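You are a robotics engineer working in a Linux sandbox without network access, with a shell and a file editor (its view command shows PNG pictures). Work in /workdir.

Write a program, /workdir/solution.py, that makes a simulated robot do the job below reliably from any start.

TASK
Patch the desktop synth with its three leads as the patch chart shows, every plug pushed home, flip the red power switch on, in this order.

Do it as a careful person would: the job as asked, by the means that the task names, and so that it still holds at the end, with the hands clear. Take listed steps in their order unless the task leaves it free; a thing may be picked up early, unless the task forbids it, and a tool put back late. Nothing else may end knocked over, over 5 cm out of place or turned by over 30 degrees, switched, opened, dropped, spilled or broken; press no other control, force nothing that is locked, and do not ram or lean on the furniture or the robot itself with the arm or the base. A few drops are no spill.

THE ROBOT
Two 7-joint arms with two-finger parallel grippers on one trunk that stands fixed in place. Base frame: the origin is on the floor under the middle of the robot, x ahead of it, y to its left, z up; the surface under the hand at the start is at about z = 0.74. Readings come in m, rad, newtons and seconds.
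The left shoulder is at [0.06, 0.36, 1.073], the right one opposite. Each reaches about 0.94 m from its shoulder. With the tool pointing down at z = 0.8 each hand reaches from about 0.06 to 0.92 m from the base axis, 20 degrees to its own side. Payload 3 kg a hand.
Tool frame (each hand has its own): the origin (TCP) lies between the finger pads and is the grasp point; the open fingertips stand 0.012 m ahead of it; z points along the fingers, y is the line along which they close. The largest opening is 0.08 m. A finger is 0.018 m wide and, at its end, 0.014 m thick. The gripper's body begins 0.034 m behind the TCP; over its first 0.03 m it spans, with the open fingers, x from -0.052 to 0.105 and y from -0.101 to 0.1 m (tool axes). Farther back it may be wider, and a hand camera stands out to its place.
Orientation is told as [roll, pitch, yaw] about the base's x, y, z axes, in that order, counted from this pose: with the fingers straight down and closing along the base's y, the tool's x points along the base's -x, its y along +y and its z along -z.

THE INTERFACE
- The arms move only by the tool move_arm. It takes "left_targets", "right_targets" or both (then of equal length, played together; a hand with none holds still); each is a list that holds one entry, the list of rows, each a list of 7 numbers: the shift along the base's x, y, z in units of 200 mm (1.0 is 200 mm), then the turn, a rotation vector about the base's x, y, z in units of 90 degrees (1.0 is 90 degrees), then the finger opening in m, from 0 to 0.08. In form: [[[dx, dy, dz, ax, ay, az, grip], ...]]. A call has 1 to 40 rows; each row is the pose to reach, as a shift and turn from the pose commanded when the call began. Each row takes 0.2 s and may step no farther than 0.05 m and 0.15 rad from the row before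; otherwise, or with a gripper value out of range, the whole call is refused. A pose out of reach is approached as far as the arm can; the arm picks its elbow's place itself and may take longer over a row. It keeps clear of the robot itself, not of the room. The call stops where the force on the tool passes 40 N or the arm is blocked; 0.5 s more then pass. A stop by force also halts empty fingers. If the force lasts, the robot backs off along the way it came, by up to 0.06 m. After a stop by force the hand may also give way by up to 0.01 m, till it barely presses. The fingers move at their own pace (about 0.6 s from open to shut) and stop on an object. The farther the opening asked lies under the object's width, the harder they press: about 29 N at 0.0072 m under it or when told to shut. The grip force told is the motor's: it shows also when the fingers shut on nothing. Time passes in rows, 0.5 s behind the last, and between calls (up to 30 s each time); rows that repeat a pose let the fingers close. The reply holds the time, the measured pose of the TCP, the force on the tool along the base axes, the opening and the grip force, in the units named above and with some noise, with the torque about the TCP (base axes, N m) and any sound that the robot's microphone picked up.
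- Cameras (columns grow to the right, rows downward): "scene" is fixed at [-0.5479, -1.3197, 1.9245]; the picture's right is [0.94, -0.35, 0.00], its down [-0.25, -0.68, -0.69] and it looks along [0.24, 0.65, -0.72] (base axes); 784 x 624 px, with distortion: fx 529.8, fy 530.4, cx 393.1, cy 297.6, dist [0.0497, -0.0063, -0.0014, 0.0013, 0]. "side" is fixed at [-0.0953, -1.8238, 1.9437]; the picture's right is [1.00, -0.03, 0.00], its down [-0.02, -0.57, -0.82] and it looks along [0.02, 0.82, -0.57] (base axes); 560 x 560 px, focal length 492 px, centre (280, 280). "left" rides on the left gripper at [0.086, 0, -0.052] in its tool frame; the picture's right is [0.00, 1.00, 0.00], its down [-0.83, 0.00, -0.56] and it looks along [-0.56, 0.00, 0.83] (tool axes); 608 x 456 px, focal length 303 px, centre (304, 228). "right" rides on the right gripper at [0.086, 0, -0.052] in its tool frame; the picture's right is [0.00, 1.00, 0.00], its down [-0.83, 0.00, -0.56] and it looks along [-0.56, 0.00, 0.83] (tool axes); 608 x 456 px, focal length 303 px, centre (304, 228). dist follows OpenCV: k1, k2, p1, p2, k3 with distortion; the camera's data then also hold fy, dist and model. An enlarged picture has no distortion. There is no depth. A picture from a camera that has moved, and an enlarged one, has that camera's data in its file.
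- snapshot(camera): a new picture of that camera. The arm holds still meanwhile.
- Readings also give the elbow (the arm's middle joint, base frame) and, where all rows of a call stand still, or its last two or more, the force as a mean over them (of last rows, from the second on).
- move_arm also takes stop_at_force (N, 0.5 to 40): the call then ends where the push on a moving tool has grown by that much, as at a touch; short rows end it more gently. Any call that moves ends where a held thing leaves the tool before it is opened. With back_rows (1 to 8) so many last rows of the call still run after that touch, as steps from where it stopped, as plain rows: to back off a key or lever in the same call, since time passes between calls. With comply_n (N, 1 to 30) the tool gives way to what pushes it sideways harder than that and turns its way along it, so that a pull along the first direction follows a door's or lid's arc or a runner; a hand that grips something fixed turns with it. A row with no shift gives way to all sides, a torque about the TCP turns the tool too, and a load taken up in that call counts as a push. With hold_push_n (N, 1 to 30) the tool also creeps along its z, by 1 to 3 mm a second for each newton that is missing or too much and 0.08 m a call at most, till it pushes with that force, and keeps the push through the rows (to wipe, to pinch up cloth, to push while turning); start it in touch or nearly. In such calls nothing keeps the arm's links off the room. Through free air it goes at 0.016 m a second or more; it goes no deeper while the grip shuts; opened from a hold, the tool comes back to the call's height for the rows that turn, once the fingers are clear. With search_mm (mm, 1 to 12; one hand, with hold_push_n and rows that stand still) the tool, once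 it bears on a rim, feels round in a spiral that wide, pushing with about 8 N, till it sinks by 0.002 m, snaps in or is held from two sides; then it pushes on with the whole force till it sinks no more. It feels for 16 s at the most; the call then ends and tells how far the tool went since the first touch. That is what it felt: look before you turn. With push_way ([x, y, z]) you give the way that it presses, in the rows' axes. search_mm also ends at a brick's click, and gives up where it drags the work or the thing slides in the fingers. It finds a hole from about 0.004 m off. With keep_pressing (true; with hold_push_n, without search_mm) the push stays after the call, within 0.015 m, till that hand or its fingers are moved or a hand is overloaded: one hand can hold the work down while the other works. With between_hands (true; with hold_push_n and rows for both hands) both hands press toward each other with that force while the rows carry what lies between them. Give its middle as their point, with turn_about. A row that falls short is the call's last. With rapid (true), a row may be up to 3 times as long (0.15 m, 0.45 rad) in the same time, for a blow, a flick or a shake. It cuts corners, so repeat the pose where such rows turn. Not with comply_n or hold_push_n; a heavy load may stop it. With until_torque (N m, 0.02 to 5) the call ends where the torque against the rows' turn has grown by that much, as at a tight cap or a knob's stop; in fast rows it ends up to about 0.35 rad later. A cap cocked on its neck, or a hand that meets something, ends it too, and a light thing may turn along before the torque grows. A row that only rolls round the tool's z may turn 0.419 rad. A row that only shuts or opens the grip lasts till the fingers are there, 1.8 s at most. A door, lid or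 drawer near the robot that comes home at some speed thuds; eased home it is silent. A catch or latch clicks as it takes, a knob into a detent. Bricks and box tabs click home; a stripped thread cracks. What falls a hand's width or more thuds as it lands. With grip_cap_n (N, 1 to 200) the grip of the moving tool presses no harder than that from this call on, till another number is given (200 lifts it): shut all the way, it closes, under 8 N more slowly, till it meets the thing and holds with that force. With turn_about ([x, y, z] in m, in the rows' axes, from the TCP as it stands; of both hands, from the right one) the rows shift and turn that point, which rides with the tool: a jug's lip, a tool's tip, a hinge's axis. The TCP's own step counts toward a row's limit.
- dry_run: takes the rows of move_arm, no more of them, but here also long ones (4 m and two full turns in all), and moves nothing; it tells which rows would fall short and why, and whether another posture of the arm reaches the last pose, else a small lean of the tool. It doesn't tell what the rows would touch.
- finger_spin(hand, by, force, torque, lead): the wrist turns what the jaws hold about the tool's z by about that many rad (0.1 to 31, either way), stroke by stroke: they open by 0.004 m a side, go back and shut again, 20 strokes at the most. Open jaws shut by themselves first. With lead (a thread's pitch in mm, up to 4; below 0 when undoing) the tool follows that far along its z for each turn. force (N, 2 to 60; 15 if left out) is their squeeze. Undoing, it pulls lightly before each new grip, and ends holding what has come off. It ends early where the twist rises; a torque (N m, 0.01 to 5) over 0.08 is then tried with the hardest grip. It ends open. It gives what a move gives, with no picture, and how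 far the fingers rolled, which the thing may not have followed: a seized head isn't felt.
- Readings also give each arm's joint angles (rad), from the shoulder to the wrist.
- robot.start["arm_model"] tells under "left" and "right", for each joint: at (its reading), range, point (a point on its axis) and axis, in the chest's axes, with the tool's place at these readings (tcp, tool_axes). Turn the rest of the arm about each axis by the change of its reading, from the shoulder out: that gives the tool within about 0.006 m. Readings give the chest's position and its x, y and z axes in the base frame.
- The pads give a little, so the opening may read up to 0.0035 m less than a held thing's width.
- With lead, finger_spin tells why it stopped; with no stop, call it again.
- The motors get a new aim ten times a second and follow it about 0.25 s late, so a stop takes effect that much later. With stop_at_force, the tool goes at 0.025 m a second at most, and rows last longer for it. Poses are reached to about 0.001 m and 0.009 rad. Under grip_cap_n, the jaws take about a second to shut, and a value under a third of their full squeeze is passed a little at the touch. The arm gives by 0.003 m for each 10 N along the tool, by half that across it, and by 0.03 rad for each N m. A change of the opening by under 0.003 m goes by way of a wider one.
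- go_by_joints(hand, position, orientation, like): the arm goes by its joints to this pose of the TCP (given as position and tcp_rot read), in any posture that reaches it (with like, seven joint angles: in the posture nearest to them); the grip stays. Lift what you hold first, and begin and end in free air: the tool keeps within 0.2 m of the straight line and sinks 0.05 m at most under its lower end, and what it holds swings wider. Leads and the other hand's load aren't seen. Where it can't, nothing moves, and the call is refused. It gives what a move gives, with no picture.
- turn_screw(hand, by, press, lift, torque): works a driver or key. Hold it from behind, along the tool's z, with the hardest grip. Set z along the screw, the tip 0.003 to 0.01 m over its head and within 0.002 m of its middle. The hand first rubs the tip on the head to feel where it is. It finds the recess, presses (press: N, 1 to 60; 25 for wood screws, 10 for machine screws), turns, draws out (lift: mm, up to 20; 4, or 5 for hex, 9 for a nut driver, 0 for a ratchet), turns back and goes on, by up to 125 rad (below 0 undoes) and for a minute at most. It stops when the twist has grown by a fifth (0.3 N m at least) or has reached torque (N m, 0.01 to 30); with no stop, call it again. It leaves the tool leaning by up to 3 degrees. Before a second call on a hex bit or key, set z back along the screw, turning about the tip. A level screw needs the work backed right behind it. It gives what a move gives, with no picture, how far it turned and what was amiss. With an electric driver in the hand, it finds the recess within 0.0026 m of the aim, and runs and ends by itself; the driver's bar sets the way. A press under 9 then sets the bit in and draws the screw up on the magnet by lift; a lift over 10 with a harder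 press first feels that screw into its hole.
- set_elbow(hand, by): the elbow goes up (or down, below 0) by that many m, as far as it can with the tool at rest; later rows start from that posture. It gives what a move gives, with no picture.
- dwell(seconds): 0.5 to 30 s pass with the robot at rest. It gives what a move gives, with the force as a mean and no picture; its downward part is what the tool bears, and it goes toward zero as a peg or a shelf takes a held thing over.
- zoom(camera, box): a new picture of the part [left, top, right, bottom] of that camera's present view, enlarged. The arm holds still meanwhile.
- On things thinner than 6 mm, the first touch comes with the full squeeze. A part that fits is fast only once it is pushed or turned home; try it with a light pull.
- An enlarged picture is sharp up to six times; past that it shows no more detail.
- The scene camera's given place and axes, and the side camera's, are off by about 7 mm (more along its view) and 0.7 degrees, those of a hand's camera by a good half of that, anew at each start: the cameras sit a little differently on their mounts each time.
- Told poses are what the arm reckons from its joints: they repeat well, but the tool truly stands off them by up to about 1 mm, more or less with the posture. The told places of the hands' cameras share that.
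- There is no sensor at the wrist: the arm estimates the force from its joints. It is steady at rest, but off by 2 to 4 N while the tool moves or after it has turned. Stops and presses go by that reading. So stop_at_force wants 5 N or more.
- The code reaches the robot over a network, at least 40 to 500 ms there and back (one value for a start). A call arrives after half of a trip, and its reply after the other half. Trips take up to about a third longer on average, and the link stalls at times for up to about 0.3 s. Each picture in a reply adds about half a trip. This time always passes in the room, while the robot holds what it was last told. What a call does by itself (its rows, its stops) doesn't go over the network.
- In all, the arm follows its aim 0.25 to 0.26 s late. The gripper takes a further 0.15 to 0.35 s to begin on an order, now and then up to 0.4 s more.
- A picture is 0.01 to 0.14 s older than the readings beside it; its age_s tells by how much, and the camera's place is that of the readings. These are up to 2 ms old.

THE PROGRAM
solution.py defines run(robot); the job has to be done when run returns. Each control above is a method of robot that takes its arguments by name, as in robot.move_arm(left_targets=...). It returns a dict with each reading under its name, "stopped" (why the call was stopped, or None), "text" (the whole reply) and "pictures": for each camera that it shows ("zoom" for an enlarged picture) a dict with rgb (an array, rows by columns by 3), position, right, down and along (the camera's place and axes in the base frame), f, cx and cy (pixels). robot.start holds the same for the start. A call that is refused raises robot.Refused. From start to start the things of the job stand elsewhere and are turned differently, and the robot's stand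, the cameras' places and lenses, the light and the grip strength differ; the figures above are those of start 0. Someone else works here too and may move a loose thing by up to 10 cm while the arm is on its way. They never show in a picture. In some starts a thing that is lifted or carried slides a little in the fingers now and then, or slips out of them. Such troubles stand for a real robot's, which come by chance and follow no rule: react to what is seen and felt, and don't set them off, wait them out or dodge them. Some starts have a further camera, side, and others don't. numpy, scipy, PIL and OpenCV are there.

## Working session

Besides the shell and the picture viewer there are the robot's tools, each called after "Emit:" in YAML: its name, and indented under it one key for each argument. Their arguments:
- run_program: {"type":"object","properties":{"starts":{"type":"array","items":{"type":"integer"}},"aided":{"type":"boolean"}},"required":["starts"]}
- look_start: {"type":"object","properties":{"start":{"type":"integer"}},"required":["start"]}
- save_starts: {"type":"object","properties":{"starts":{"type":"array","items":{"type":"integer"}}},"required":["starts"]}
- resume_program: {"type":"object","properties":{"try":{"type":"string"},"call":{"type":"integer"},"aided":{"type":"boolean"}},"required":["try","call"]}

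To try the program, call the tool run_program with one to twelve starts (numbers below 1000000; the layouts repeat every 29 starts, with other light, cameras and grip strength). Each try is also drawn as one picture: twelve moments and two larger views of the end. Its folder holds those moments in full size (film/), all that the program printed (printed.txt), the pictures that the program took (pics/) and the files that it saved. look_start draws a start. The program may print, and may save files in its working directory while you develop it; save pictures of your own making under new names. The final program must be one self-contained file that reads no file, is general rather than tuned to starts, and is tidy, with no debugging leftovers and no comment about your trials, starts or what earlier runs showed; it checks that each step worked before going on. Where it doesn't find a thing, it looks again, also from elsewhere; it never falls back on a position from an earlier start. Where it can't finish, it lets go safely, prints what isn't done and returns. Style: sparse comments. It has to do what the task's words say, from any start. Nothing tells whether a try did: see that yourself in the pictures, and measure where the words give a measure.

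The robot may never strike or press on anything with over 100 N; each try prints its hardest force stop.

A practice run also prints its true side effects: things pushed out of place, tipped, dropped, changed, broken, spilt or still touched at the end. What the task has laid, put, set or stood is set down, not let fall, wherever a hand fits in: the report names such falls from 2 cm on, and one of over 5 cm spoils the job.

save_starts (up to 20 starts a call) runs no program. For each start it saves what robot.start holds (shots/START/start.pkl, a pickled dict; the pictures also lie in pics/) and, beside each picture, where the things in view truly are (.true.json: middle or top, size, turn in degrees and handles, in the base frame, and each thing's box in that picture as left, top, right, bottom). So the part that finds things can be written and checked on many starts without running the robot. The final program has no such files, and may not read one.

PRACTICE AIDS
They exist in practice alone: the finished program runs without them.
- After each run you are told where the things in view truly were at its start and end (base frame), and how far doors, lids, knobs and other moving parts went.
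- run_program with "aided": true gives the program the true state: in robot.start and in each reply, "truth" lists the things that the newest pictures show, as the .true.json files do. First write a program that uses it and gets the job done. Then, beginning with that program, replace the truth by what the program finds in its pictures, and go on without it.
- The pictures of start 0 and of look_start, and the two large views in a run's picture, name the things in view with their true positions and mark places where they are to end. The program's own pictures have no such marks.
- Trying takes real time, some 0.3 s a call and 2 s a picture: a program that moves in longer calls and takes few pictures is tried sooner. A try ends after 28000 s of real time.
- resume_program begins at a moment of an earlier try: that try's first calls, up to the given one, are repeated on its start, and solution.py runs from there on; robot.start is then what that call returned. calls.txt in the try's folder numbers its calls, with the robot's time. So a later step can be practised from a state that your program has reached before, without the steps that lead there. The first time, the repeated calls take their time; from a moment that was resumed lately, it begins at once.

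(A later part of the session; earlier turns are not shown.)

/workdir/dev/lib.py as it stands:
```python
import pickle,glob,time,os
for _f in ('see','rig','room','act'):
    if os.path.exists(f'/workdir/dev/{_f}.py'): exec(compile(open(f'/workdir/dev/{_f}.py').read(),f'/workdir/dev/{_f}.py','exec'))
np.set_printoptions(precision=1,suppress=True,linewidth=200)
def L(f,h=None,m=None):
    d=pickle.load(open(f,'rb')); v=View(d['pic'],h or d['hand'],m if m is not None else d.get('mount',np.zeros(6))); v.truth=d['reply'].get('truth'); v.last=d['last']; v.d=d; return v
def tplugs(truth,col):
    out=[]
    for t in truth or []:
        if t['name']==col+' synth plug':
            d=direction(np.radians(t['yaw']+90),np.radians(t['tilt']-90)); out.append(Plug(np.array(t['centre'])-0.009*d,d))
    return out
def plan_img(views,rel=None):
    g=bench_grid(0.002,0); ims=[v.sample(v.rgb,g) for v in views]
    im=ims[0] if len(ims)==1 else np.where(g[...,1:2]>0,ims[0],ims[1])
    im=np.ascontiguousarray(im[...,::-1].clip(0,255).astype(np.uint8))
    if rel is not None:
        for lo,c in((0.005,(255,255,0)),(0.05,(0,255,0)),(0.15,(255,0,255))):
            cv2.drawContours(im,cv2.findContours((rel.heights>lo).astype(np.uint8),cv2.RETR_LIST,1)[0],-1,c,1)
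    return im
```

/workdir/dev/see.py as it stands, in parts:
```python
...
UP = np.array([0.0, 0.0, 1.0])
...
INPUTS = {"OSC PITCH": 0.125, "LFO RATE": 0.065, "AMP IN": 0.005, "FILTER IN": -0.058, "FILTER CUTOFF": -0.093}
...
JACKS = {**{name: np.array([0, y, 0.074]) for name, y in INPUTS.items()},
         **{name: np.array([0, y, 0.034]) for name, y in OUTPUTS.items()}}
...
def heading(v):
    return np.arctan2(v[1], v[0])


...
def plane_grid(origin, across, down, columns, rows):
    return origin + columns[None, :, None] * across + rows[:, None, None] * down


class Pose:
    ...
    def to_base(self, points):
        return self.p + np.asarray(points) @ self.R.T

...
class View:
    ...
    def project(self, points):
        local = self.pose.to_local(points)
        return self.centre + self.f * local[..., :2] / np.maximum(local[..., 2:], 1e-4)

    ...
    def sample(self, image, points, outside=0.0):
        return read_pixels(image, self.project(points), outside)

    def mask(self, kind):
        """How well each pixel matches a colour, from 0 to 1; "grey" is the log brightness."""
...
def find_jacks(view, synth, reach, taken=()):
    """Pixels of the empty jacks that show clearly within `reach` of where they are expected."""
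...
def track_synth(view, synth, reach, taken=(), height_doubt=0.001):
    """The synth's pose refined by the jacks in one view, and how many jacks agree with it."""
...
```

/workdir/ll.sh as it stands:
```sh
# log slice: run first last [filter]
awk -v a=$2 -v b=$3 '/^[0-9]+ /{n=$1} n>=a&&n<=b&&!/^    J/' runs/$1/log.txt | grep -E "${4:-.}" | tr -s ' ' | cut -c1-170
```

View /workdir/v/a.png

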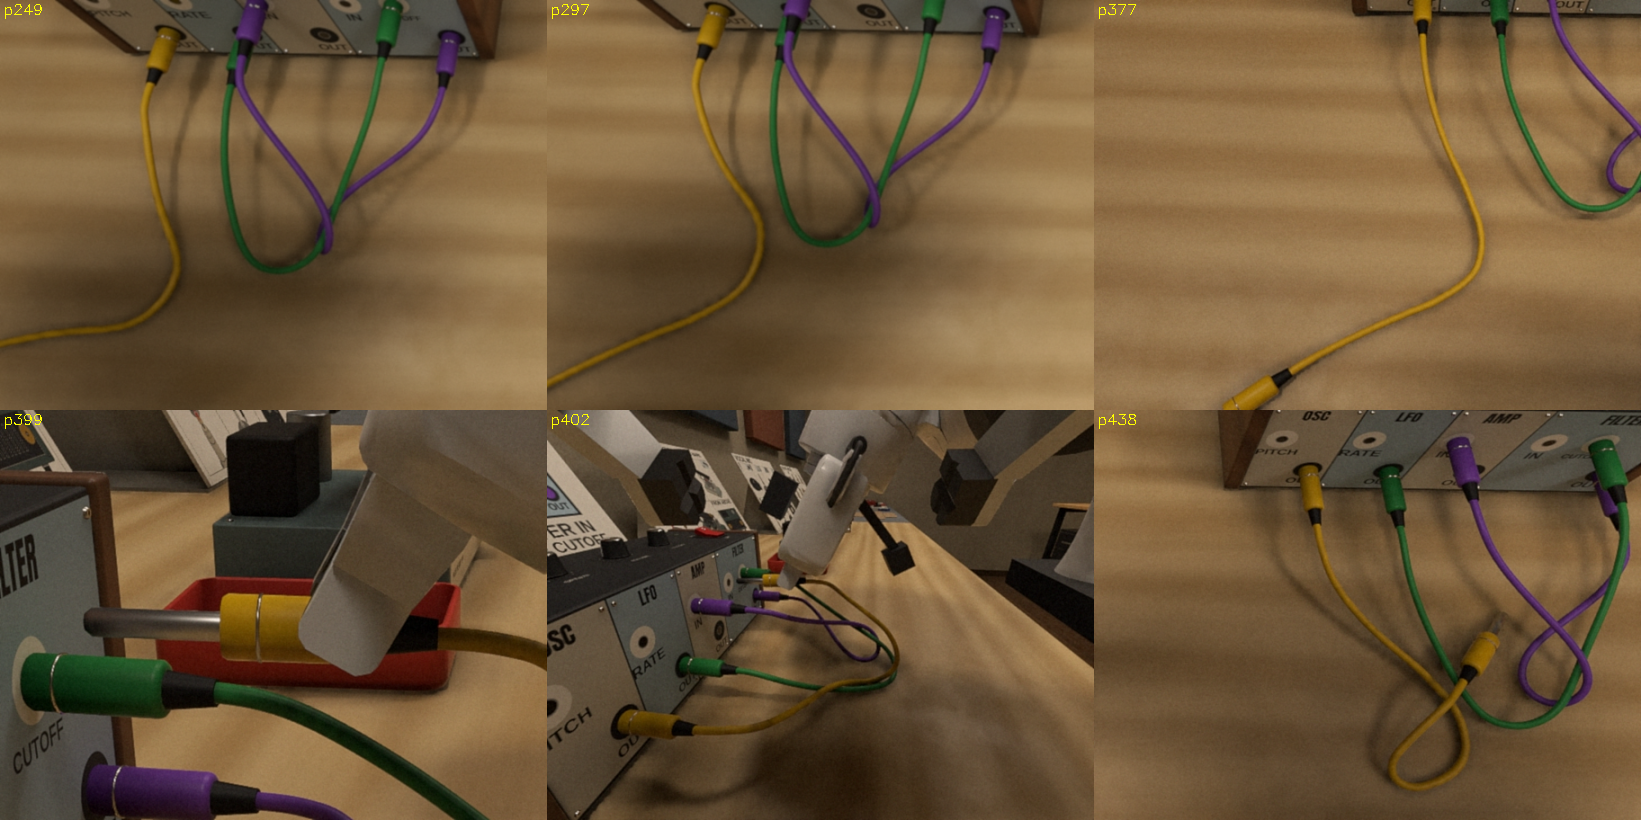

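```bash
cd /workdir && cat dev/see.py
```

```text
"""Patch the desktop synth as its chart shows, then switch it on."""
import copy
import itertools

import cv2
import numpy as np
from scipy.optimize import least_squares
from scipy.spatial.transform import Rotation

UP = np.array([0.0, 0.0, 1.0])
HEADINGS = Rotation.from_rotvec(np.radians(np.arange(0, 180, 6))[:, None] * UP).as_matrix()
BENCH = 0.74
BENCH_CORNER = np.array([0.2, -0.7, BENCH])
SIDE = {"left": 1, "right": -1}
COLOURS = ("yellow", "green", "purple")

# Synth frame: origin on the bench under the middle of the jack panel, x into the panel, y left.
INPUTS = {"OSC PITCH": 0.125, "LFO RATE": 0.065, "AMP IN": 0.005, "FILTER IN": -0.058, "FILTER CUTOFF": -0.093}
OUTPUTS = {"OSC OUT": 0.095, "LFO OUT": 0.035, "AMP OUT": -0.025, "FILTER OUT": -0.124}
JACKS = {**{name: np.array([0, y, 0.074]) for name, y in INPUTS.items()},
         **{name: np.array([0, y, 0.034]) for name, y in OUTPUTS.items()}}
SYNTH_DEPTH, SYNTH_HALF_WIDTH, SYNTH_HEIGHT = 0.12, 0.152, 0.112
SWITCH, LAMP = np.array([0.040, -0.108, 0.118]), np.array([0.0855, -0.108, 0.114])

PIN, BARREL, BOOT = 0.030, 0.034, 0.012
BARREL_RADIUS, PIN_RADIUS, CABLE = 0.0065, 0.0032, 0.0045


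def unit(v):
    return v / np.linalg.norm(v)


def turn(vector):
    return Rotation.from_rotvec(vector).as_matrix()


def heading(v):
    return np.arctan2(v[1], v[0])


def direction(yaw, pitch=0.0):
    return np.array([np.cos(yaw) * np.cos(pitch), np.sin(yaw) * np.cos(pitch), np.sin(pitch)])


def disc(radius):
    return cv2.getStructuringElement(cv2.MORPH_ELLIPSE, (2 * radius + 1,) * 2)


def plane_grid(origin, across, down, columns, rows):
    return origin + columns[None, :, None] * across + rows[:, None, None] * down


class Pose:
    def __init__(self, position, axes):
        self.p = np.array(position, float)
        self.R = np.array(axes, float)

    def to_base(self, points):
        return self.p + np.asarray(points) @ self.R.T

    def to_local(self, points):
        return (np.asarray(points) - self.p) @ self.R

    def shifted(self, by):
        return Pose(self.p + by, self.R)

    def nudged(self, change):
        """Shifted and turned (a rotation vector) in its own axes."""
        return Pose(self.to_base(change[:3]), self.R @ turn(change[3:]))


class Rod:
    def __init__(self, centre, axis):
        self.centre = np.array(centre, float)
        self.axis = unit(np.array(axis, float))

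    def at(self, along):
        return self.centre + np.multiply.outer(along, self.axis)


class Plug(Rod):
    """The middle of a plug's barrel and the way its pin points."""

    @property
    def tip(self):
        return self.at(BARREL / 2 + PIN)

    def ring(self, along, radius):
        across = unit(np.cross(UP, self.axis))
        angles = np.linspace(0, 2 * np.pi, 48, endpoint=False)[:, None]
        return self.at(along) + radius * (np.cos(angles) * across + np.sin(angles) * np.cross(self.axis, across))


class View:
    """A hand camera's picture; `mount` is the shift and turn by which the camera sits off its told place."""

    def __init__(self, picture, hand, mount):
        self.rgb = np.asarray(picture["rgb"], np.float32)
        self.hand = hand
        self.f = picture["f"]
        self.centre = np.array([picture["cx"], picture["cy"]]) - 0.5
        u, _, v = np.linalg.svd(np.column_stack([picture[k] for k in ("right", "down", "along")]))
        self.told = Pose(picture["position"], u @ v)
        self.remount(mount)
        self.masks = {}

    def remount(self, mount):
        self.pose = self.told.nudged(mount)

    def project(self, points):
        local = self.pose.to_local(points)
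        return self.centre + self.f * local[..., :2] / np.maximum(local[..., 2:], 1e-4)

    def on_level(self, pixels, z):
        flat = (np.asarray(pixels, float) - self.centre) / self.f
        rays = np.concatenate([flat, np.ones_like(flat[..., :1])], -1) @ self.pose.R.T
        return self.pose.p + rays * (z - self.pose.p[2]) / np.minimum(rays[..., 2:], -1e-4)

    def sample(self, image, points, outside=0.0):
        return read_pixels(image, self.project(points), outside)

    def mask(self, kind):
        """How well each pixel matches a colour, from 0 to 1; "grey" is the log brightness."""
        if kind not in self.masks:
            rgb = cv2.GaussianBlur(self.rgb, (0, 0), 0.6)
            r, g, b = cv2.split(rgb)
            if kind == "grey":
                self.masks[kind] = np.log(rgb.mean(2) + 8)
            else:
                excess, low, high = {
                    "yellow": (np.minimum(r, 1.3 * g) - 1.9 * b - np.maximum(g - r, 0), 0.2, 0.6),
                    "green": (g - np.maximum(r, b), 0.05, 0.3),
                    "purple": (np.minimum(b, 1.25 * r) - g, 0.12, 0.36),
                    "red": (r - 1.6 * np.maximum(g, b) - np.abs(g - b), 0.0, 0.25),
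                }[kind]
                self.masks[kind] = np.clip((excess / (rgb.max(2) + 10) - low) / (high - low), 0, 1)
        return self.masks[kind]


def read_pixels(image, pixels, outside=0.0):
    flat = np.clip(pixels, -1e4, 1e4).astype(np.float32).reshape(-1, 2)
    padded = np.resize(flat, (-(-len(flat) // 256), 256, 2))
    values = cv2.remap(image, padded, None, cv2.INTER_LINEAR, borderValue=(outside,) * 3)
    return values.reshape(-1, *image.shape[2:])[:len(flat)].reshape(*pixels.shape[:-1], *image.shape[2:])


def find_synth(views):
    """Rough pose of the synth, from a red switch on a dark top of the right size."""
    xs, ys = np.linspace(0.008, 0.112, 8), np.linspace(-0.13, 0.13, 16)
    top = np.array([[x, y, SYNTH_HEIGHT] for x in xs for y in ys])
    beyond = np.array([[x, y, z] for y in ys for x, z in ((0, 0.095), (0, 0.085), (0.132, SYNTH_HEIGHT))])
    best, best_score = None, 1.35
    for view in views:
        grey = view.mask("grey")
        dark = np.clip((np.percentile(grey, 60) - 0.45 - grey) / 0.3, 0, 1).astype(np.float32)
        count, _, stats, centres = cv2.connectedComponentsWithStats((view.mask("red") > 0.5).astype(np.uint8))
        for i in range(1, count):
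            spot = view.on_level(centres[i], BENCH + SWITCH[2])
            area = stats[i, cv2.CC_STAT_AREA] * (view.pose.to_local(spot)[2] / view.f) ** 2
            if not 1.5e-4 < area < 14e-4:
                continue
            for yaw in np.radians(np.arange(-70, 71)):
                axes = turn(UP * yaw)
                pose = Pose(spot - axes @ SWITCH, axes)
                score = (view.sample(dark, pose.to_base(top), 0.5).mean()
                         + 1 - view.sample(dark, pose.to_base(beyond), 0.5).mean())
                if score > best_score:
                    best, best_score = pose, score
    return best


def level_patch(synth, place, reach):
    span = np.arange(-reach, reach, 0.001)
    return plane_grid(synth.to_base(place), synth.R[:, 0], synth.R[:, 1], span, span)


def sees_switch(view, synth, reach):
    return view.sample(view.mask("red"), level_patch(synth, SWITCH, reach)).sum() > 80


def lamp_is_lit(view, synth):
    red, green, _ = view.sample(view.rgb, level_patch(synth, LAMP, 0.009)).T
    return np.sum((green > 2 * np.median(green) + 60) & (green > red)) > 12


def find_jacks(view, synth, reach, taken=()):
    """Pixels of the empty jacks that show clearly within `reach` of where they are expected."""
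    step = 0.0005
    found = {}
    for name, place in JACKS.items():
        if name in taken:
            continue
        radius, half = (0.004, 16) if name in INPUTS else (0.0105, 27)
        span = np.arange(-half, half + 1) * step
        distance = np.hypot(*np.meshgrid(span, span))
        template = np.clip((distance - radius) / (2 * step) + 0.5, 0, 1)
        weight = np.abs(distance - radius) < 0.003
        size = half + int(reach / step)
        span = np.arange(-size, size + 1) * step
        centre, across = synth.to_base(place), -synth.R[:, 1]
        panel = view.sample(view.mask("grey"), plane_grid(centre, across, -UP, span, span))
        match = cv2.matchTemplate(panel, template.astype(np.float32), cv2.TM_CCOEFF_NORMED, mask=weight.astype(np.uint8))
        match = np.where(np.abs(match) <= 1, match, 0)
        row, column = np.unravel_index(match.argmax(), match.shape)
        if match.max() < 0.85 or min(row, column) == 0 or max(row, column) == len(match) - 1:
            continue
        offsets = []
        for index, (a, b, c) in ((column, match[row, column - 1:column + 2]), (row, match[row - 1:row + 2, column])):
            offsets.append((index + (a - c) / (2 * min(a - 2 * b + c, -1e-6)) - (len(match) - 1) / 2) * step)
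        found[name] = view.project(centre + offsets[0] * across - offsets[1] * UP)
    return found


def jack_errors(view, jacks, synth):
    return view.project(synth.to_base([JACKS[name] for name in jacks])) - list(jacks.values())


def upright(synth, z):
    return Pose([*synth.p[:2], z], turn(UP * heading(synth.R[:, 0])))


def track_synth(view, synth, reach, taken=(), height_doubt=0.001):
    """The synth's pose refined by the jacks in one view, and how many jacks agree with it."""
    jacks = find_jacks(view, synth, reach, taken)
    start = upright(synth, BENCH)
    spread = np.array([reach / 2, reach / 2, height_doubt, 0.004, 0.004, 2 * reach])
    while len(jacks) >= 2:
        def misfit(change):
            return np.r_[jack_errors(view, jacks, start.nudged(change * spread)).ravel() / 0.3, change]

        fitted = start.nudged(least_squares(misfit, np.zeros(6), loss="soft_l1", f_scale=2).x * spread)
        errors = np.linalg.norm(jack_errors(view, jacks, fitted), axis=1)
        if errors.max() < 0.6 + 100 * reach:
            return fitted, len(jacks)
        del jacks[list(jacks)[errors.argmax()]]
    return synth, 0


def calibrate(views, synth):
    """The synth's pose and one camera's mounting error from several views of the jacks, or None."""
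    seen = []
    for view in views:
        synth, count = track_synth(view, synth, 0.02, height_doubt=0.005)
        seen.append(find_jacks(view, synth, 0.003))
        if min(count, len(seen[-1])) < 4:
            return None
    start = upright(synth, BENCH)
    # One row each for the synth, the camera's mount and the arm's own error in every view.
    spread = np.array([[0.03, 0.03, 0.0007, 0.002, 0.002, 0.1], [0.003, 0.003, 0.006, 0.005, 0.005, 0.005]]
                      + [[0.0004] * 3 + [0.001] * 3] * len(views))

    def pixel_errors(change):
        values = change.reshape(spread.shape) * spread
        for view, slack in zip(views, values[2:]):
            view.remount(values[1] + slack)
        fitted = start.nudged(values[0])
        return np.concatenate([jack_errors(view, jacks, fitted).ravel() for view, jacks in zip(views, seen)])

    change = least_squares(lambda c: np.r_[pixel_errors(c) / 0.2, c], np.zeros(spread.size), loss="soft_l1", f_scale=2).x
    if np.median(np.abs(pixel_errors(change))) > 0.4 or np.abs(change[12:]).max() > 6:
        return None
    values = change.reshape(spread.shape) * spread
    return start.nudged(values[0]), values[1]


def read_chart(view, synth):
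    """Each lead's two jacks, from the panel drawn on the chart behind the synth, or None."""
    behind = synth.to_base([0.3, 0, 0.2])
    middle, scale = view.project(behind), view.f / view.pose.to_local(behind)[2]
    dots = {}
    for colour in COLOURS:
        thick = cv2.morphologyEx((view.mask(colour) > 0.4).astype(np.uint8), cv2.MORPH_OPEN,
                                 disc(max(2, round(0.0045 * scale))))
        _, _, stats, centres = cv2.connectedComponentsWithStats(thick)
        offsets = (centres - middle) / scale
        dots[colour] = [centres[i] for i in np.argsort(np.abs(offsets) @ [1, 2])
                        if stats[i, 2:4].max() < 0.03 * scale and (np.abs(offsets[i]) < [0.45, 0.14]).all()][:5]
    names = list(JACKS)
    layout = np.array([JACKS[name][1:] for name in names])
    rim = 0.0092 * np.array([direction(a)[:2] for a in np.linspace(0, 2 * np.pi, 16, endpoint=False)])
    best, best_error = None, 0.003 * scale
    for pairs in itertools.product(*(itertools.combinations(dots[colour], 2) for colour in COLOURS)):
        ends = np.reshape(pairs, (6, 2))
        if np.ptp(ends[:, 1]) > 0.14 * scale or np.ptp(ends[:, 0]) > 0.5 * scale:
            continue
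        # The hand cameras see the chart upside down: its inputs lie lowest in the picture, its left at the right.
        by_height = np.argsort(-ends[:, 1])
        order = [i for row in (by_height[:3], by_height[3:]) for i in sorted(row, key=lambda i: -ends[i, 0])]
        for inputs, outputs in itertools.product(itertools.combinations(range(5), 3),
                                                 itertools.combinations(range(5, 9), 3)):
            chosen = list(inputs + outputs)
            warp = cv2.findHomography(layout[chosen], ends[order])[0]
            if warp is None:
                continue
            drawn = cv2.perspectiveTransform(layout[None], warp)[0]
            error = np.abs(drawn[chosen] - ends[order]).max()
            rims = cv2.perspectiveTransform(layout[:, None] + rim, warp)
            shades = np.median(read_pixels(view.mask("grey"), rims), 1)
            if error < best_error and shades[:5].min() > shades[5:].max():
                jack_of = {end: names[jack] for end, jack in zip(order, chosen)}
                best = {colour: (jack_of[2 * i], jack_of[2 * i + 1]) for i, colour in enumerate(COLOURS)}
                best_error = error
    return best


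class Outline:
    """The convex outline of some points in a view."""

    def __init__(self, view, *points):
        pixels = view.project(np.concatenate(points))
        self.corners = pixels[cv2.convexHull(pixels.astype(np.float32), returnPoints=False)[:, 0]]
        self.sides = np.roll(self.corners, -1, 0) - self.corners
        self.lengths = np.linalg.norm(self.sides, axis=1) + 1e-9
        self.normals = self.sides[:, ::-1] * [1, -1] / self.lengths[:, None]

    def distance(self, pixels):
        return (pixels @ self.normals.T - (self.corners * self.normals).sum(1)).max(-1)

    def walk(self, count):
        ends = np.cumsum(self.lengths)
        places = (np.arange(count) + 0.5) * ends[-1] / count
        i = np.searchsorted(ends, places)
        return self.corners[i] + self.sides[i] * (1 - (ends[i] - places) / self.lengths[i])[:, None], self.normals[i]


def barrel_outline(view, plug):
    return Outline(view, *(plug.ring(end * (BARREL / 2 - back), BARREL_RADIUS - 0.001 + back)
                           for end in (-1, 1) for back in (0, 0.001)))


def boot_outline(view, plug):
    return Outline(view, plug.ring(-BARREL / 2, 0.0044), plug.ring(-BARREL / 2 - BOOT, 0.0031))


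def colour_edges(view, colour, points, normals, reach):
    """Where the colour ends along each normal, within `reach` pixels."""
    steps = np.arange(-reach - 3, reach + 3.25, 0.5)
    lines = points[:, None] + steps[:, None] * normals[:, None]
    masks, colours = read_pixels(view.mask(colour), lines), read_pixels(view.rgb, lines)
    edges = []
    for point, normal, mask, rgb in zip(points, normals, masks, colours):
        ends = [i for i in np.flatnonzero((mask[:-1] >= 0.5) & (mask[1:] < 0.5)) if 5 <= i < len(steps) - 6]
        ends = [i for i in ends if mask[i - 5:i].max() - mask[i + 1:i + 7].min() > 0.45]
        if ends:
            i = min(ends, key=lambda i: abs(steps[i]))
            change = (np.diff(rgb[i - 4:i + 6], axis=0) ** 2).sum(1) + 1e-6
            edges.append(point + normal * (np.average(steps[i - 4:i + 5], weights=change) + 0.25))
    return np.reshape(edges, (-1, 2))


def fit_plug(views, colour, guess, spread, reach):
    """Refine a plug by its barrel's outline; also gives the share of that outline which the views confirm.

    `spread` is the doubt about the guess: along it, across it, in height, in yaw and in pitch.
    """
    across = unit(np.cross(UP, guess.axis))

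    def varied(change):
        along, aside, rise, yaw, pitch = change * spread
        return Plug(guess.at(along) + aside * across + rise * UP,
                    direction(heading(guess.axis) + yaw, np.arcsin(guess.axis[2]) + pitch))

    def misfit(change):
        plug = varied(change)
        return np.concatenate([outline(view, plug).distance(edges) / noise for view, outline, edges, noise in seen])

    change = np.zeros(5)
    for share in (1.0, 0.6, 0.3, 0.15):
        plug, seen, expected = varied(change), [], 0
        for view in views:
            scale = view.f / max(view.pose.to_local(plug.centre)[2], 0.03)
            barrel, boot = barrel_outline(view, plug), boot_outline(view, plug)
            from_behind = (plug.centre - view.pose.p) @ plug.axis > 0
            cover = boot if from_behind else Outline(view, *(plug.ring(BARREL / 2 + d, PIN_RADIUS) for d in (0, PIN)))
            points, normals = barrel.walk(60)
            parts = [(barrel_outline, points, normals, cover.distance(points) > 0.0008 * scale)]
            if from_behind:
                points, normals = boot.walk(30)
                parts.append((boot_outline, points, -normals, barrel.distance(points) < -0.0015 * scale))
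            for outline, points, normals, clear in parts:
                if clear.any():
                    edges = colour_edges(view, colour, points[clear], normals[clear], max(2, share * reach * scale))
                    seen.append((view, outline, edges, 0.5 + 0.00015 * scale))
                    expected += clear.sum()
        if not seen:
            return guess, 0.0
        change = least_squares(lambda c: np.r_[misfit(c), c], change, loss="cauchy", f_scale=1 + 4 * share).x
    return varied(change), np.sum(np.abs(misfit(change)) < 2) / expected


def patch(alongs, asides):
    """A flat pattern of points, given in millimetres, in every one of the HEADINGS."""
    return np.array([[a, b, 0] for a in alongs for b in asides]) * 0.001 @ HEADINGS.transpose(0, 2, 1)


def bench_grid(step, height):
    return plane_grid(BENCH_CORNER + UP * height, np.eye(3)[1], np.eye(3)[0],
                      np.arange(0, 1.4, step), np.arange(0, 0.9, step))


def find_plugs(view, colour, ignore=()):
    """The plugs of a colour that lie on the bench in this view, the clearest first."""
    mask = view.mask(colour).copy()
    for plug in ignore:
        if view.pose.to_local(plug.centre)[2] > 0.04:
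            hull = Outline(view, plug.ring(-0.02, 0.009), plug.ring(0.02, 0.009))
            cv2.fillConvexPoly(mask, hull.corners.round().astype(np.int32), 0)
    grid = bench_grid(0.001, BARREL_RADIUS)
    plan = view.sample(mask, grid)
    thick = (cv2.GaussianBlur(plan, (0, 0), 5) > 0.56).astype(np.uint8)
    count, labels, stats, _ = cv2.connectedComponentsWithStats(thick)
    inside = patch(range(-15, 16, 3), (-4, 0, 4))
    flanks = patch(range(-15, 16, 3), (-9, 9))
    ends = patch((-23, -20, 20, 23), (-5, -2, 2, 5))
    found = []
    for i in range(1, count):
        if not 20 < stats[i, cv2.CC_STAT_AREA] < 2500:
            continue
        spots = grid[::2, ::2][labels[::2, ::2] == i]
        if not len(spots):
            continue
        scores = sum(weight * view.sample(mask, spots[:, None, None] + part).mean(-1)
                     for weight, part in ((1, inside), (-0.6, flanks), (-0.5, ends)))
        while scores.max() > 0.4:
            spot, angle = np.unravel_index(scores.argmax(), scores.shape)
            centre = spots[spot]
            scores[np.linalg.norm(spots - centre, axis=1) < 0.012] = 0
            tails = [(tail_score(view, colour, Plug(centre, way * HEADINGS[angle][:, 0])), way) for way in (1, -1)]
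            tail, way = max(tails)
            if tail < 0.9:
                continue
            plug, quality = fit_plug([view], colour, Plug(centre, way * HEADINGS[angle][:, 0]),
                                     np.array([0.003, 0.003, 0.0002, 0.15, 0.01]), 0.003)
            if quality > 0.4 and all(np.linalg.norm(plug.centre - other.centre) > 0.011 for _, other in found):
                found.append((quality + tail, plug))
    return [plug for _, plug in sorted(found, key=lambda item: -item[0])]


def tail_score(view, colour, plug):
    """Up to 1 for a black boot behind the barrel plus up to 1 for a cable behind that."""
    across = unit(np.cross(UP, plug.axis))
    boot = plug.at(-np.array([0.022, 0.024, 0.026]))
    bright = np.log(view.rgb.max(2) + 8)
    beside = max(np.median(view.sample(bright, boot + way * 0.011 * across)) for way in (1, -1))
    dark = np.clip((beside - view.sample(bright, boot, 9.0).mean() - 0.2) / 0.6, 0, 1)
    fan = plug.at(-np.array([0.033, 0.036, 0.039, 0.042]))[:, None] + np.linspace(-0.005, 0.005, 11)[:, None] * across
    return dark + min(1.0, 2 * view.sample(view.mask(colour), fan).max(1).mean())


def find_cable(view, colour):
    """Short straight stretches of a cable, placed as if they lay on the bench."""
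    mask, grid = view.mask(colour), bench_grid(0.002, 0.002)
    spots = grid[view.sample(mask, grid) > 0.5][:6000]
    if not len(spots):
        return []
    scores = sum(weight * view.sample(mask, spots[:, None, None] + patch(range(-10, 11, 4), asides)).mean(-1)
                 for weight, asides in ((1, (-1, 1)), (-2, (-9, -6, 6, 9))))
    stretches = []
    while scores.max() > 0.55:
        spot, angle = np.unravel_index(scores.argmax(), scores.shape)
        stretches.append(Rod(spots[spot], HEADINGS[angle][:, 0]))
        scores[np.linalg.norm(spots - spots[spot], axis=1) < 0.012] = 0
    return stretches


def fit_held_plug(view, colour, guess):
    """A plug between the fingers, seen from the side, and a score up to 2. It is sought in the guess's upright plane."""
    step, half = 0.00025, 0.07
    sight = unit(guess.centre - view.pose.p)
    upward = unit(np.cross(guess.axis, sight))
    upward *= np.sign(upward[2])
    span = np.arange(-half, half + step / 2, step)
    grid = plane_grid(guess.centre, guess.axis, upward, span, span)
    mask = view.sample(view.mask(colour), grid)
    shades = np.log(view.sample(view.rgb, grid) + 12)

    def points(alongs, heights):
        return np.array([a + 1j * h for a in alongs for h in heights]) * 0.001

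    front = points((11, 13, 15), (-5.5, -3, 0, 3, 5.5))
    rear = points((-15.5, -14), (-5, -3))
    around = np.r_[points((11, 13, 15), (-7.5, 7.5)), points((19, 20), (-5, -2, 0, 2, 5)), points((-20, -24), (-2, 0, 2))]
    pin_edges = points(range(19, 45, 2), (-3.15, 3.15))
    barrel_edges = points((10, 12, 14, 15), (-6.5, 6.5))
    boot_edges = np.r_[points((-20,), (-4.1, 4.1)), points((-23,), (-3.75, 3.75)), points((-26,), (-3.4, 3.4))]

    best = np.zeros(3)
    for blur, widths, counts in ((2.5, (0.012, 0.009, 0.42), (17, 25, 25)), (1.5, (0.002, 0.0015, 0.06), (9, 13, 13)),
                                 (1.0, (0.0005, 0.0004, 0.015), (5, 9, 9))):
        slope = np.linalg.norm(np.gradient(cv2.GaussianBlur(shades, (0, 0), blur), axis=0), axis=2) * blur
        edge, soft = slope / (slope + 0.15), cv2.GaussianBlur(mask, (0, 0), 1.5 * blur)
        trials = best + np.array(list(itertools.product(*(np.linspace(-w, w, n) for w, n in zip(widths, counts)))))

        def mean(image, shape):
            moved = shape * np.exp(1j * trials[:, 2:]) + trials[:, :1] + 1j * trials[:, 1:2]
            return read_pixels(image, (np.stack([moved.real, moved.imag], -1) + half) / step).mean(1)

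        scores = (0.8 * mean(soft, front) + 0.2 * mean(soft, rear) - 0.8 * mean(soft, around)
                  + mean(edge, np.r_[pin_edges, barrel_edges, boot_edges]))
        best = trials[scores.argmax()]
    across = unit(np.cross(UP, guess.axis))
    rise = upward - sight * (upward @ across) / (sight @ across)
    return Plug(guess.at(best[0]) + best[1] * rise, guess.axis + np.tan(best[2]) * rise), scores.max()


def seated_plug(synth, jack, out=0.0):
    return Plug(synth.to_base(JACKS[jack] - [BARREL / 2 + out, 0, 0]), synth.R[:, 0])


def sees_plug(view, synth, jack, colour):
    return view.sample(view.mask(colour), seated_plug(synth, jack).at(np.linspace(-0.012, 0.012, 9))).mean() > 0.4


def standing_out(view, synth, jack, colour):
    """How far the plug in a jack is from being home; infinite if none shows clearly."""
    spread = np.array([0.004, 0.001, 0.0003, 0.02, 0.01])
    plug, quality = max((fit_plug([view], colour, seated_plug(synth, jack, out), spread, 0.003)
                         for out in np.arange(0, PIN, 0.005)), key=lambda fit: fit[1])
    return -synth.to_local(plug.centre)[0] - BARREL / 2 if quality > 0.4 else np.inf
```

```bash
cd /workdir && R=runs/015_start58; grep -E 'enter<insert [lr] ' $R/log.txt | tr -s ' '; grep fit_held $R/log.txt; python - <<'E'
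exec(open('dev/lib.py').read())
R='runs/015_start58/'
ims=[]
for n in (389,397,402,410,418):
    v=L(R+f'p{n}.pkl'); S=Pose(*v.d['synth']); print(n,S.p*1000,np.degrees(Rotation.from_matrix(S.R).as_rotvec()))
    S2,c=track_synth(v,S,0.006,v.d['plugged']); print('  ',c,(S2.to_base(JACKS['FILTER IN'])*1000),list(find_jacks(v,S,0.006,v.d['plugged'])))
    c=v.project(S.to_base(JACKS['FILTER IN']))
    w=150 if n<400 else 40
    im=cv2.getRectSubPix(v.rgb.astype(np.uint8),(2*w,int(1.5*w)),tuple(map(float,c)))
    ims.append(cv2.resize(im,(540,405),interpolation=cv2.INTER_CUBIC)[::-1,::-1,::-1])
ims.append(ims[0]*0)
cv2.imwrite('v/a.png',np.vstack([np.hstack(ims[:3]),np.hstack(ims[3:])]))
for f in sorted(glob.glob(R+'p4[4-9]*.pkl')):
    v=L(f);S=Pose(*v.d['synth']); print(f,v.d['who'],S.to_base(JACKS['FILTER IN'])*1000)
E
```

```text
44 t92 enter<insert r [614.1 81. 782.7] [ 0.3 -26.7 -1.4] F [1.4, 0.1, -0.5] w13.0
45 t95 enter<insert r [634.4 81.9 782.5] [ -0.3 -26.8 -1.2] F [-3.9, -1.8, 0.1] w13.0
84 t203 enter<insert r [616.9 142.4 783. ] [ 0.5 -30.2 -1.2] F [0.4, -1.1, 0.9] w13.0
85 t207 enter<insert r [637. 141.4 783.1] [ -0.2 -30.2 -1. ] F [-5.3, 0.1, -0.5] w13.0
125 t319 enter<insert l [604.8 -76.7 783.5] [ -0.2 -29.6 -1.1] F [-0.6, 0.0, 0.0] w12.6
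126 t323 enter<insert l [625.3 -78.1 783.5] [ -0.1 -29.2 -1.3] F [-3.2, 1.9, -1.4] w12.6
193 t453 enter<insert l [613.7 -46.4 823.2] [ 0.1 -17.7 -2. ] F [0.4, 0.2, -0.4] w13.0
194 t457 enter<insert l [634. -46.6 822.1] [ 0.1 -17.6 -1.2] F [-4.2, 1.8, -0.3] w12.6
228 t530 enter<insert l [614.3 50.8 822.5] [ 0. -30.5 -0.9] F [1.7, 1.2, 0.1] w13.0
229 t534 enter<insert l [633.6 51.2 822.2] [ 0. -30.4 -0.8] F [-1.8, -0.6, 0.2] w13.0
400 t929 enter<insert r [606.1 -30.2 823.9] [ 0.2 -28.1 7.9] F [-1.0, 0.3, 1.0] w13.0
401 t932 enter<insert r [615.4 -28.2 823.6] [ 0. -27.8 7.7] F [-4.7, 1.1, -0.6] w13.0
403 t933 enter<insert r [602.8 -30.9 824. ] [ 0.1 -28.3 8.2] F [1.6, 0.2, -1.5] w13.0
408 t939 enter<insert r [605. -27.8 824.2] [ 0.2 -28.8 8.1] F [-0.4, 1.8, 2.1] w13.0
409 t942 enter<insert r [613.5 -26.2 822.8] [ 0.2 -27.9 7.8] F [-3.5, -1.4, 0.4] w13.0
411 t943 enter<insert r [603.1 -28.7 824.7] [ 0.2 -28.4 7.7] F [1.5, -1.6, -0.8] w13.0
416 t949 enter<insert r [605.8 -32.1 823.7] [ -0.1 -28.2 8.2] F [0.1, 0.5, 1.3] w12.6
417 t952 enter<insert r [616.8 -29.4 823.6] [ -0.1 -28.2 7.9] F [-3.3, 0.4, 0.1] w12.6
419 t954 enter<insert r [604.1 -33. 823.7] [ 0. -28.4 8. ] F [1.5, 1.8, -0.6] w12.6
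455 t1036 enter<insert l [613.5 -11.9 814.5] [-16.7 -42.3 10.2] F [0.9, -1.1, -2.8] w13.0
456 t1040 enter<insert l [633.7 -12. 813.7] [-16.6 -42.6 10.7] F [-4.6, 2.3, -1.8] w13.0
# 43 t88 fit_held_plug green -> P[-67, 35, 55]0/4 1.3527193
# 83 t200 fit_held_plug yellow -> P[-69, 95, 54]-0/-0 1.4580917
# 124 t316 fit_held_plug purple -> P[-61, -124, 53]0/1 1.0713817
# 192 t450 fit_held_plug green -> P[-70, -94, 94]1/0 1.3555686
# 227 t527 fit_held_plug purple -> P[-67, 5, 95]0/-0 1.2215996
# 399 t926 fit_held_plug yellow -> P[-66, -58, 94]-0/2 1.4067531
# 407 t936 fit_held_plug yellow -> P[-65, -58, 93]0/2 1.3924905
# 415 t946 fit_held_plug yellow -> P[-65, -58, 94]-0/2 1.4063134
# 454 t1032 fit_held_plug yellow -> P[-69, -58, 100]0/-14 1.3770305
389 [666.2  37.3 740. ] [0. 0. 8.]
   0 [674.2 -20.2 814. ] []
397 [666.2  37.3 740. ] [0. 0. 8.]
   0 [674.2 -20.2 814. ] []
402 [666.2  37.3 740. ] [0. 0. 8.]
   0 [674.2 -20.2 814. ] []
410 [666.2  37.3 740. ] [0. 0. 8.]
   0 [674.2 -20.2 814. ] []
418 [666.2  37.3 740. ] [0. 0. 8.]
   0 [674.2 -20.2 814. ] []
runs/015_start58/p441.pkl straddle<pick [679.7 -13.1 813.9]
runs/015_start58/p449.pkl confirm_synth<insert [679.7 -13.1 813.9]
runs/015_start58/p452.pkl insert<patch [680.3 -13.4 813.9]
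runs/015_start58/p453.pkl measure<insert [680.  -13.3 813.8]
runs/015_start58/p454.pkl measure<insert [680.  -13.3 813.8]
runs/015_start58/p457.pkl enter<insert [680.  -13.3 813.8]
runs/015_start58/p466.pkl survey<check_plugs [680.  -13.3 813.8]
runs/015_start58/p467.pkl survey<check_plugs [680.  -13.3 813.8]
runs/015_start58/p469.pkl check_plugs [680.2 -13.2 814. ]
runs/015_start58/p472.pkl survey<switch_on [680.1 -12.9 813.6]
runs/015_start58/p473.pkl survey<switch_on [680.1 -12.9 813.6]
runs/015_start58/p475.pkl check_lamp<switch_on [680.2 -13.2 814. ]
runs/015_start58/p484.pkl check_lamp<switch_on [680.2 -13.2 814. ]
```

View /workdir/v/a.png

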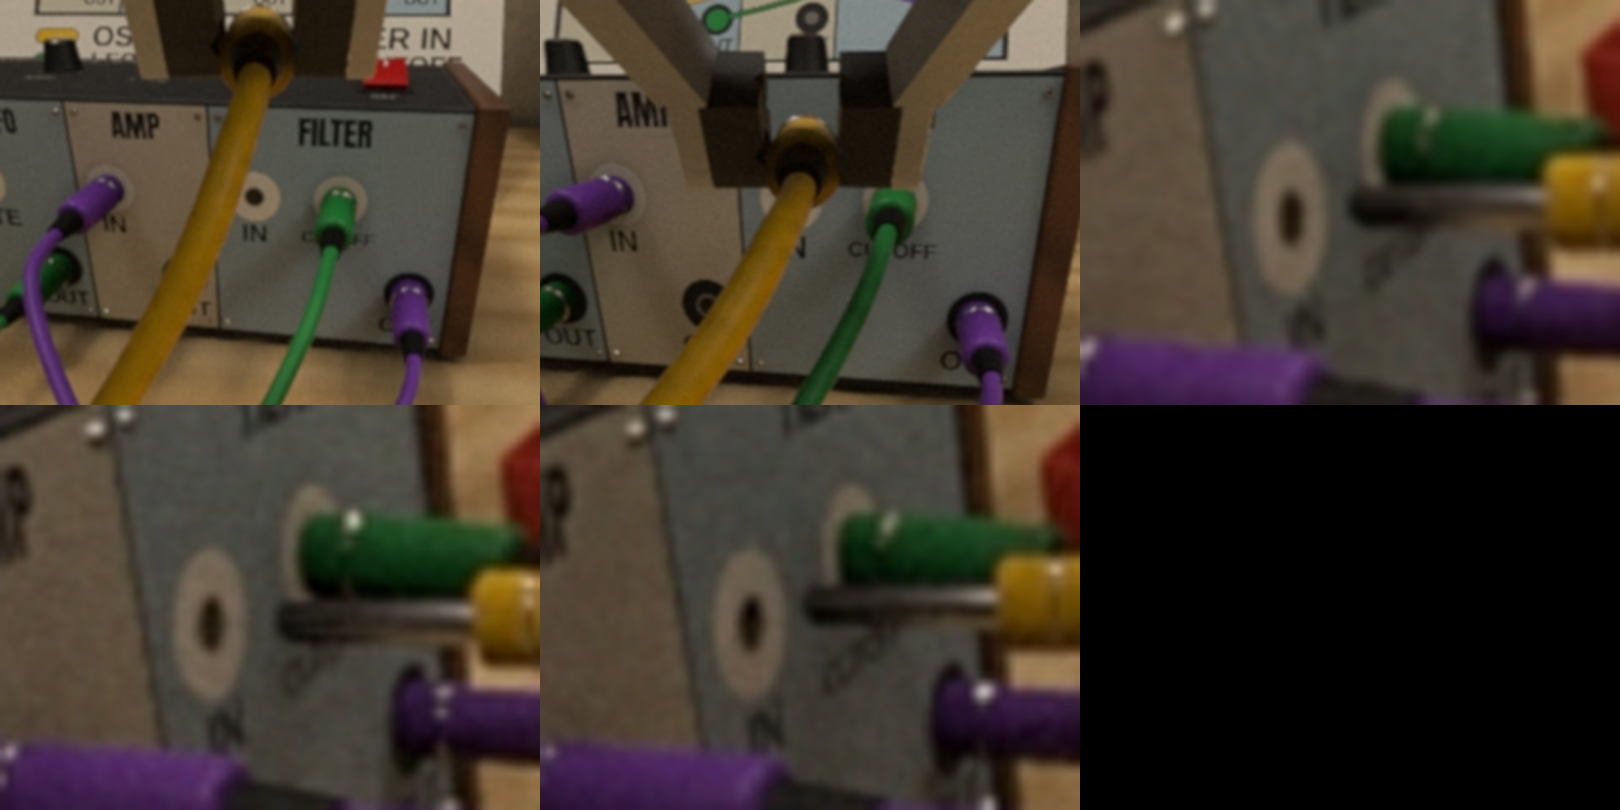

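```bash
cd /workdir && cat > dev/j1.py <<'E'
exec(open('dev/lib.py').read())
R='runs/015_start58/'
T=Pose(*L(R+'p454.pkl').d['synth'])
def scores(view,synth,reach,taken):
    step=0.0005; out={}
    for name, place in JACKS.items():
        if name in taken: continue
        radius, half = (0.004, 16) if name in INPUTS else (0.0105, 27)
        span = np.arange(-half, half + 1) * step
        distance = np.hypot(*np.meshgrid(span, span))
        template = np.clip((distance - radius) / (2 * step) + 0.5, 0, 1)
        weight = np.abs(distance - radius) < 0.003
        size = half + int(reach / step)
        span = np.arange(-size, size + 1) * step
        centre, across = synth.to_base(place), -synth.R[:, 1]
        panel = view.sample(view.mask("grey"), plane_grid(centre, across, -UP, span, span))
        match = cv2.matchTemplate(panel, template.astype(np.float32), cv2.TM_CCOEFF_NORMED, mask=weight.astype(np.uint8))
        match = np.where(np.abs(match) <= 1, match, 0)
        r,c=np.unravel_index(match.argmax(), match.shape)
        out[name]='%.2f(%.0f,%.0f)'%(match.max(),(c-len(match)//2)/2,(r-len(match)//2)/2)
    return ' '.join(out.values())
for f in sorted(glob.glob(R+'p*.pkl')):
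    n=int(f[-7:-4])
    if n<220 or (250<n<370) or n>440: continue
    v=L(f); S=Pose(*v.d['synth']); tk=v.d['plugged']
    print(n,v.hand[0],v.d['who'][:14],S.p*1000,'%.1f'%np.degrees(heading(S.R[:,0])),'| true',scores(v,T,0.004,tk),'| own',scores(v,S,0.015,tk),track_synth(v,S,0.015,tk)[1])
E
python dev/j1.py; sh ll.sh 015_start58 229 243 | cut -c1-130
```

```text
220 l confirm_synth< [681.2  44.7 739.8] -1.0 | true 0.96(0,0) 0.96(0,0) 0.96(0,0) 0.96(0,0) 0.75(0,0) | own 0.95(-0,0) 0.95(0,0) 0.96(0,0) 0.95(0,0) 0.75(0,0) 4
225 l insert<patch [681.   44.9 739.6] -1.0 | true 0.96(0,0) 0.96(0,0) 0.47(1,-4) 0.95(0,0) 0.58(0,0) | own 0.96(0,0) 0.95(0,0) 0.53(6,4) 0.95(0,0) 0.58(0,-0) 3
226 r measure<insert [681.2  44.7 739.8] -1.0 | true 0.33(2,-1) 0.63(0,0) 0.82(0,0) 0.90(0,0) 0.36(0,-2) | own 0.50(6,10) 0.62(-0,0) 0.82(0,0) 0.91(-0,0) 0.36(0,-1) 0
227 r measure<insert [681.2  44.7 739.8] -1.0 | true 0.93(0,0) 0.97(0,0) 0.98(0,0) 0.00(-4,-4) 0.00(-2,-4) | own 0.93(-0,0) 0.96(0,0) 0.97(-0,0) 0.00(-15,-15) 0.28(3,-15) 3
230 r enter<insert [681.2  44.7 739.8] -1.0 | true 0.40(2,0) 0.61(0,0) 0.53(-4,2) 0.90(0,0) 0.37(0,-1) | own 0.43(14,15) 0.61(0,0) 0.55(15,-13) 0.90(-0,0) 0.37(-0,-0) 0
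246 l survey<patch [681.2  44.7 739.8] -1.0 | true 0.91(0,-0) 0.91(0,0) 0.91(0,0) 0.42(0,0) | own 0.91(0,0) 0.91(0,0) 0.91(0,0) 0.42(0,0) 3
247 r survey<patch [681.2  44.7 739.8] -1.0 | true 0.86(0,-0) 0.88(0,-0) 0.90(-0,0) 0.86(-0,0) | own 0.86(-0,0) 0.87(0,0) 0.90(-0,0) 0.86(-0,0) 4
248 l inspect<patch [680.9  44.8 740. ] -1.1 | true 0.20(0,-4) 0.14(0,4) 0.32(-4,4) 0.58(0,0) | own 0.50(12,15) 0.61(-12,15) 0.32(0,12) 0.57(0,0) 0
249 r inspect<patch [680.9  44.8 740. ] -1.1 | true 0.32(0,-4) 0.27(0,-4) 0.48(-0,2) 0.90(0,0) | own 0.64(12,15) 0.68(-12,15) 0.57(-3,15) 0.91(0,0) 0
375 l survey<patch [681.1  44.7 740.1] -1.0 | true 0.90(0,-1) 0.90(0,-0) 0.91(0,-0) 0.86(0,-0) | own 0.90(0,-0) 0.90(0,0) 0.91(0,0) 0.86(0,0) 4
376 r survey<patch [681.1  44.7 740.1] -1.0 | true 0.89(0,0) 0.23(2,4) 0.91(0,0) 0.86(-0,0) | own 0.89(0,0) 0.61(10,-4) 0.91(-0,0) 0.86(-0,0) 3
377 l inspect<patch [666.2  37.3 740. ] 8.0 | true 0.00(-4,-4) 0.00(-4,-4) 0.00(-4,-4) 0.29(-4,0) | own 0.32(13,13) 0.07(-15,15) 0.00(-15,-15) 0.29(5,-11) 0
380 r straddle<pick [666.2  37.3 740. ] 8.0 | true 0.00(-4,-4) 0.00(-4,-4) 0.00(-4,-4) 0.00(-4,-4) | own 0.00(-15,-15) 0.00(-15,-15) 0.00(-15,-15) 0.00(-15,-15) 0
389 r confirm_synth< [666.2  37.3 740. ] 8.0 | true 0.92(-0,0) 0.92(-0,0) 0.92(-0,0) 0.45(-2,0) | own 0.53(10,2) 0.84(10,-8) 0.89(-6,-2) 0.43(-4,-6) 0
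391 l confirm_synth< [666.2  37.3 740. ] 8.0 | true 0.91(-0,-0) 0.89(-1,-0) 0.81(-0,0) 0.65(0,-0) | own 0.51(-15,10) 0.56(12,-15) 0.55(8,10) 0.27(8,3) 0
397 r insert<patch [666.2  37.3 740. ] 8.0 | true 0.92(-0,-0) 0.92(-0,-0) 0.23(-4,4) 0.63(-1,-0) | own 0.48(14,8) 0.79(12,-4) 0.51(0,-13) 0.54(-2,-4) 0
398 l measure<insert [666.2  37.3 740. ] 8.0 | true 0.31(-4,-2) 0.93(0,-0) 0.91(0,0) 0.91(-0,0) | own 0.60(10,-10) 0.44(4,2) 0.63(6,12) 0.25(8,-14) 0
399 l measure<insert [666.2  37.3 740. ] 8.0 | true 0.00(-4,-4) 0.00(-4,-4) 0.00(-4,-4) 0.00(-4,-4) | own 0.00(-15,-15) 0.00(-15,-15) 0.45(14,13) 0.17(15,-12) 0
402 l enter<insert [666.2  37.3 740. ] 8.0 | true 0.31(-4,-2) 0.93(0,-0) 0.92(0,0) 0.90(-0,0) | own 0.60(10,-10) 0.44(-15,11) 0.52(6,3) 0.27(6,14) 0
405 r insert<patch [666.2  37.3 740. ] 8.0 | true 0.92(0,-0) 0.92(0,-0) 0.24(-4,4) 0.58(-0,-0) | own 0.48(14,8) 0.80(12,-4) 0.54(-2,15) 0.51(-2,-4) 0
406 l measure<insert [666.2  37.3 740. ] 8.0 | true 0.30(-4,-4) 0.93(-0,-0) 0.92(0,0) 0.91(-1,0) | own 0.59(9,-10) 0.42(-6,12) 0.62(7,13) 0.26(8,-14) 0
407 l measure<insert [666.2  37.3 740. ] 8.0 | true 0.00(-4,-4) 0.00(-4,-4) 0.00(-2,-2) 0.00(-4,-4) | own 0.00(-15,-15) 0.00(-15,-15) 0.46(14,13) 0.23(15,-12) 0
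410 l enter<insert [666.2  37.3 740. ] 8.0 | true 0.31(-4,-4) 0.93(-0,-0) 0.92(0,0) 0.91(-0,0) | own 0.57(10,-10) 0.40(-5,12) 0.57(8,6) 0.25(5,13) 0
413 r insert<patch [666.2  37.3 740. ] 8.0 | true 0.92(-0,-0) 0.92(-0,0) 0.29(-4,3) 0.54(-0,0) | own 0.50(14,8) 0.79(12,-4) 0.58(-4,15) 0.49(-2,-4) 0
414 l measure<insert [666.2  37.3 740. ] 8.0 | true 0.30(-4,-4) 0.93(-0,-0) 0.92(-0,0) 0.90(-1,0) | own 0.59(10,-10) 0.43(4,-6) 0.65(6,12) 0.25(-9,-2) 0
415 l measure<insert [666.2  37.3 740. ] 8.0 | true 0.00(-4,-4) 0.00(-4,-4) 0.00(4,-4) 0.00(-4,-4) | own 0.00(-15,-15) 0.00(-15,-15) 0.45(14,13) 0.22(15,-13) 0
418 l enter<insert [666.2  37.3 740. ] 8.0 | true 0.31(-4,-4) 0.93(-0,-0) 0.91(0,0) 0.91(-1,0) | own 0.59(10,-10) 0.42(-5,12) 0.62(5,12) 0.25(-8,8) 0
436 l survey<patch [666.2  37.3 740. ] 8.0 | true 0.91(0,0) 0.91(0,0) 0.91(0,0) 0.37(-0,-0) | own 0.65(14,-4) 0.64(-6,-2) 0.52(-15,6) 0.29(6,14) 0
437 r survey<patch [666.2  37.3 740. ] 8.0 | true 0.00(-4,-4) 0.81(0,0) 0.87(0,0) 0.82(0,0) | own 0.31(14,15) 0.65(10,3) 0.89(0,-9) 0.59(6,-15) 0
438 l inspect<patch [680.7  44.9 740. ] -1.0 | true 0.94(0,0) 0.93(0,0) 0.93(0,0) 0.50(0,0) | own 0.94(0,0) 0.93(0,0) 0.94(0,0) 0.50(0,0) 3
229 t534 enter<insert l [633.6 51.2 822.2] [ 0. -30.4 -0.8] F [-1.8, -0.6, 0.2] w13.0
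230 snapshot right enter<insert
# 230 t534 enter left AMP IN -> True
231 t536 push<insert l [643.3 50.6 822.2] [ 0. -30.4 -0.9] F [-0.8, -1.3, -3.2] w13.0
# 231 push<insert !! ["stopped in row 7 (left hand): the force on the tool changed by as much as was asked; the commanded pose now
232 t538 push<insert l [643.3 50.6 822.2] [ 0. -30.4 -0.9] F [-1.7, -1.8, -2.1] w18.0
233 t539 push<insert l [643.3 50.6 822.2] [ 0. -30.4 -0.8] F [-1.6, -1.9, -2.0] w13.0
234 t541 push<insert l [643.3 50.4 822.2] [ 0.1 -30.3 -0.7] F [-1.0, 0.6, 0.2] w13.0
# 234 push<insert !! ["stopped in row 3 (left hand): the force on the tool changed by as much as was asked; the commanded pose now
235 t542 push<insert l [643.3 50.1 822.6] [ 0.1 -30.3 -1.2] F [0.3, 0.5, -0.6] w18.0
236 t543 push<insert l [643.2 50.3 822.6] [ 0.1 -30.3 -1.1] F [0.1, 1.1, -0.4] w13.0
237 t545 push<insert l [645.1 50.8 822.6] [ -0.4 -30.1 -0.6] F [3.9, 0.9, 1.9] w13.0
# 237 push<insert !! ["stopped in row 5 (left hand): the force on the tool changed by as much as was asked; the commanded pose now
238 t547 push<insert l [649.5 51. 822.1] [ 0. -30.2 -1.1] F [2.5, 1.0, 2.4] w13.0
# 238 push<insert !! ["stopped in row 6 (left hand): the force on the tool changed by as much as was asked; the commanded pose now
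239 t549 push<insert l [653.8 50.4 822.3] [ -0.1 -29.9 -0.8] F [-1.4, 1.3, 0.2] w13.0
# 239 push<insert !! ['heard: snap', "stopped in row 7 (left hand): the force on the tool changed by as much as was asked; the com
240 t550 push<insert l [653.8 50.4 822.3] [ -0.2 -29.9 -0.8] F [-1.1, 1.1, 0.2] w13.0
241 t552 push<insert l [653.8 50.4 822.3] [ -0.2 -29.9 -0.8] F [-1.2, -0.1, -0.3] w20.9
242 t554 push<insert l [639.5 50.5 862.1] [ -0.2 -29.9 -0.8] F [3.1, 1.7, -2.3] w20.9
243 t559 withdraw<push l [640.1 50.7 959.2] [-0.2 -9.9 -0.8] F [-2.6, 0.0, 0.6] w20.9
```

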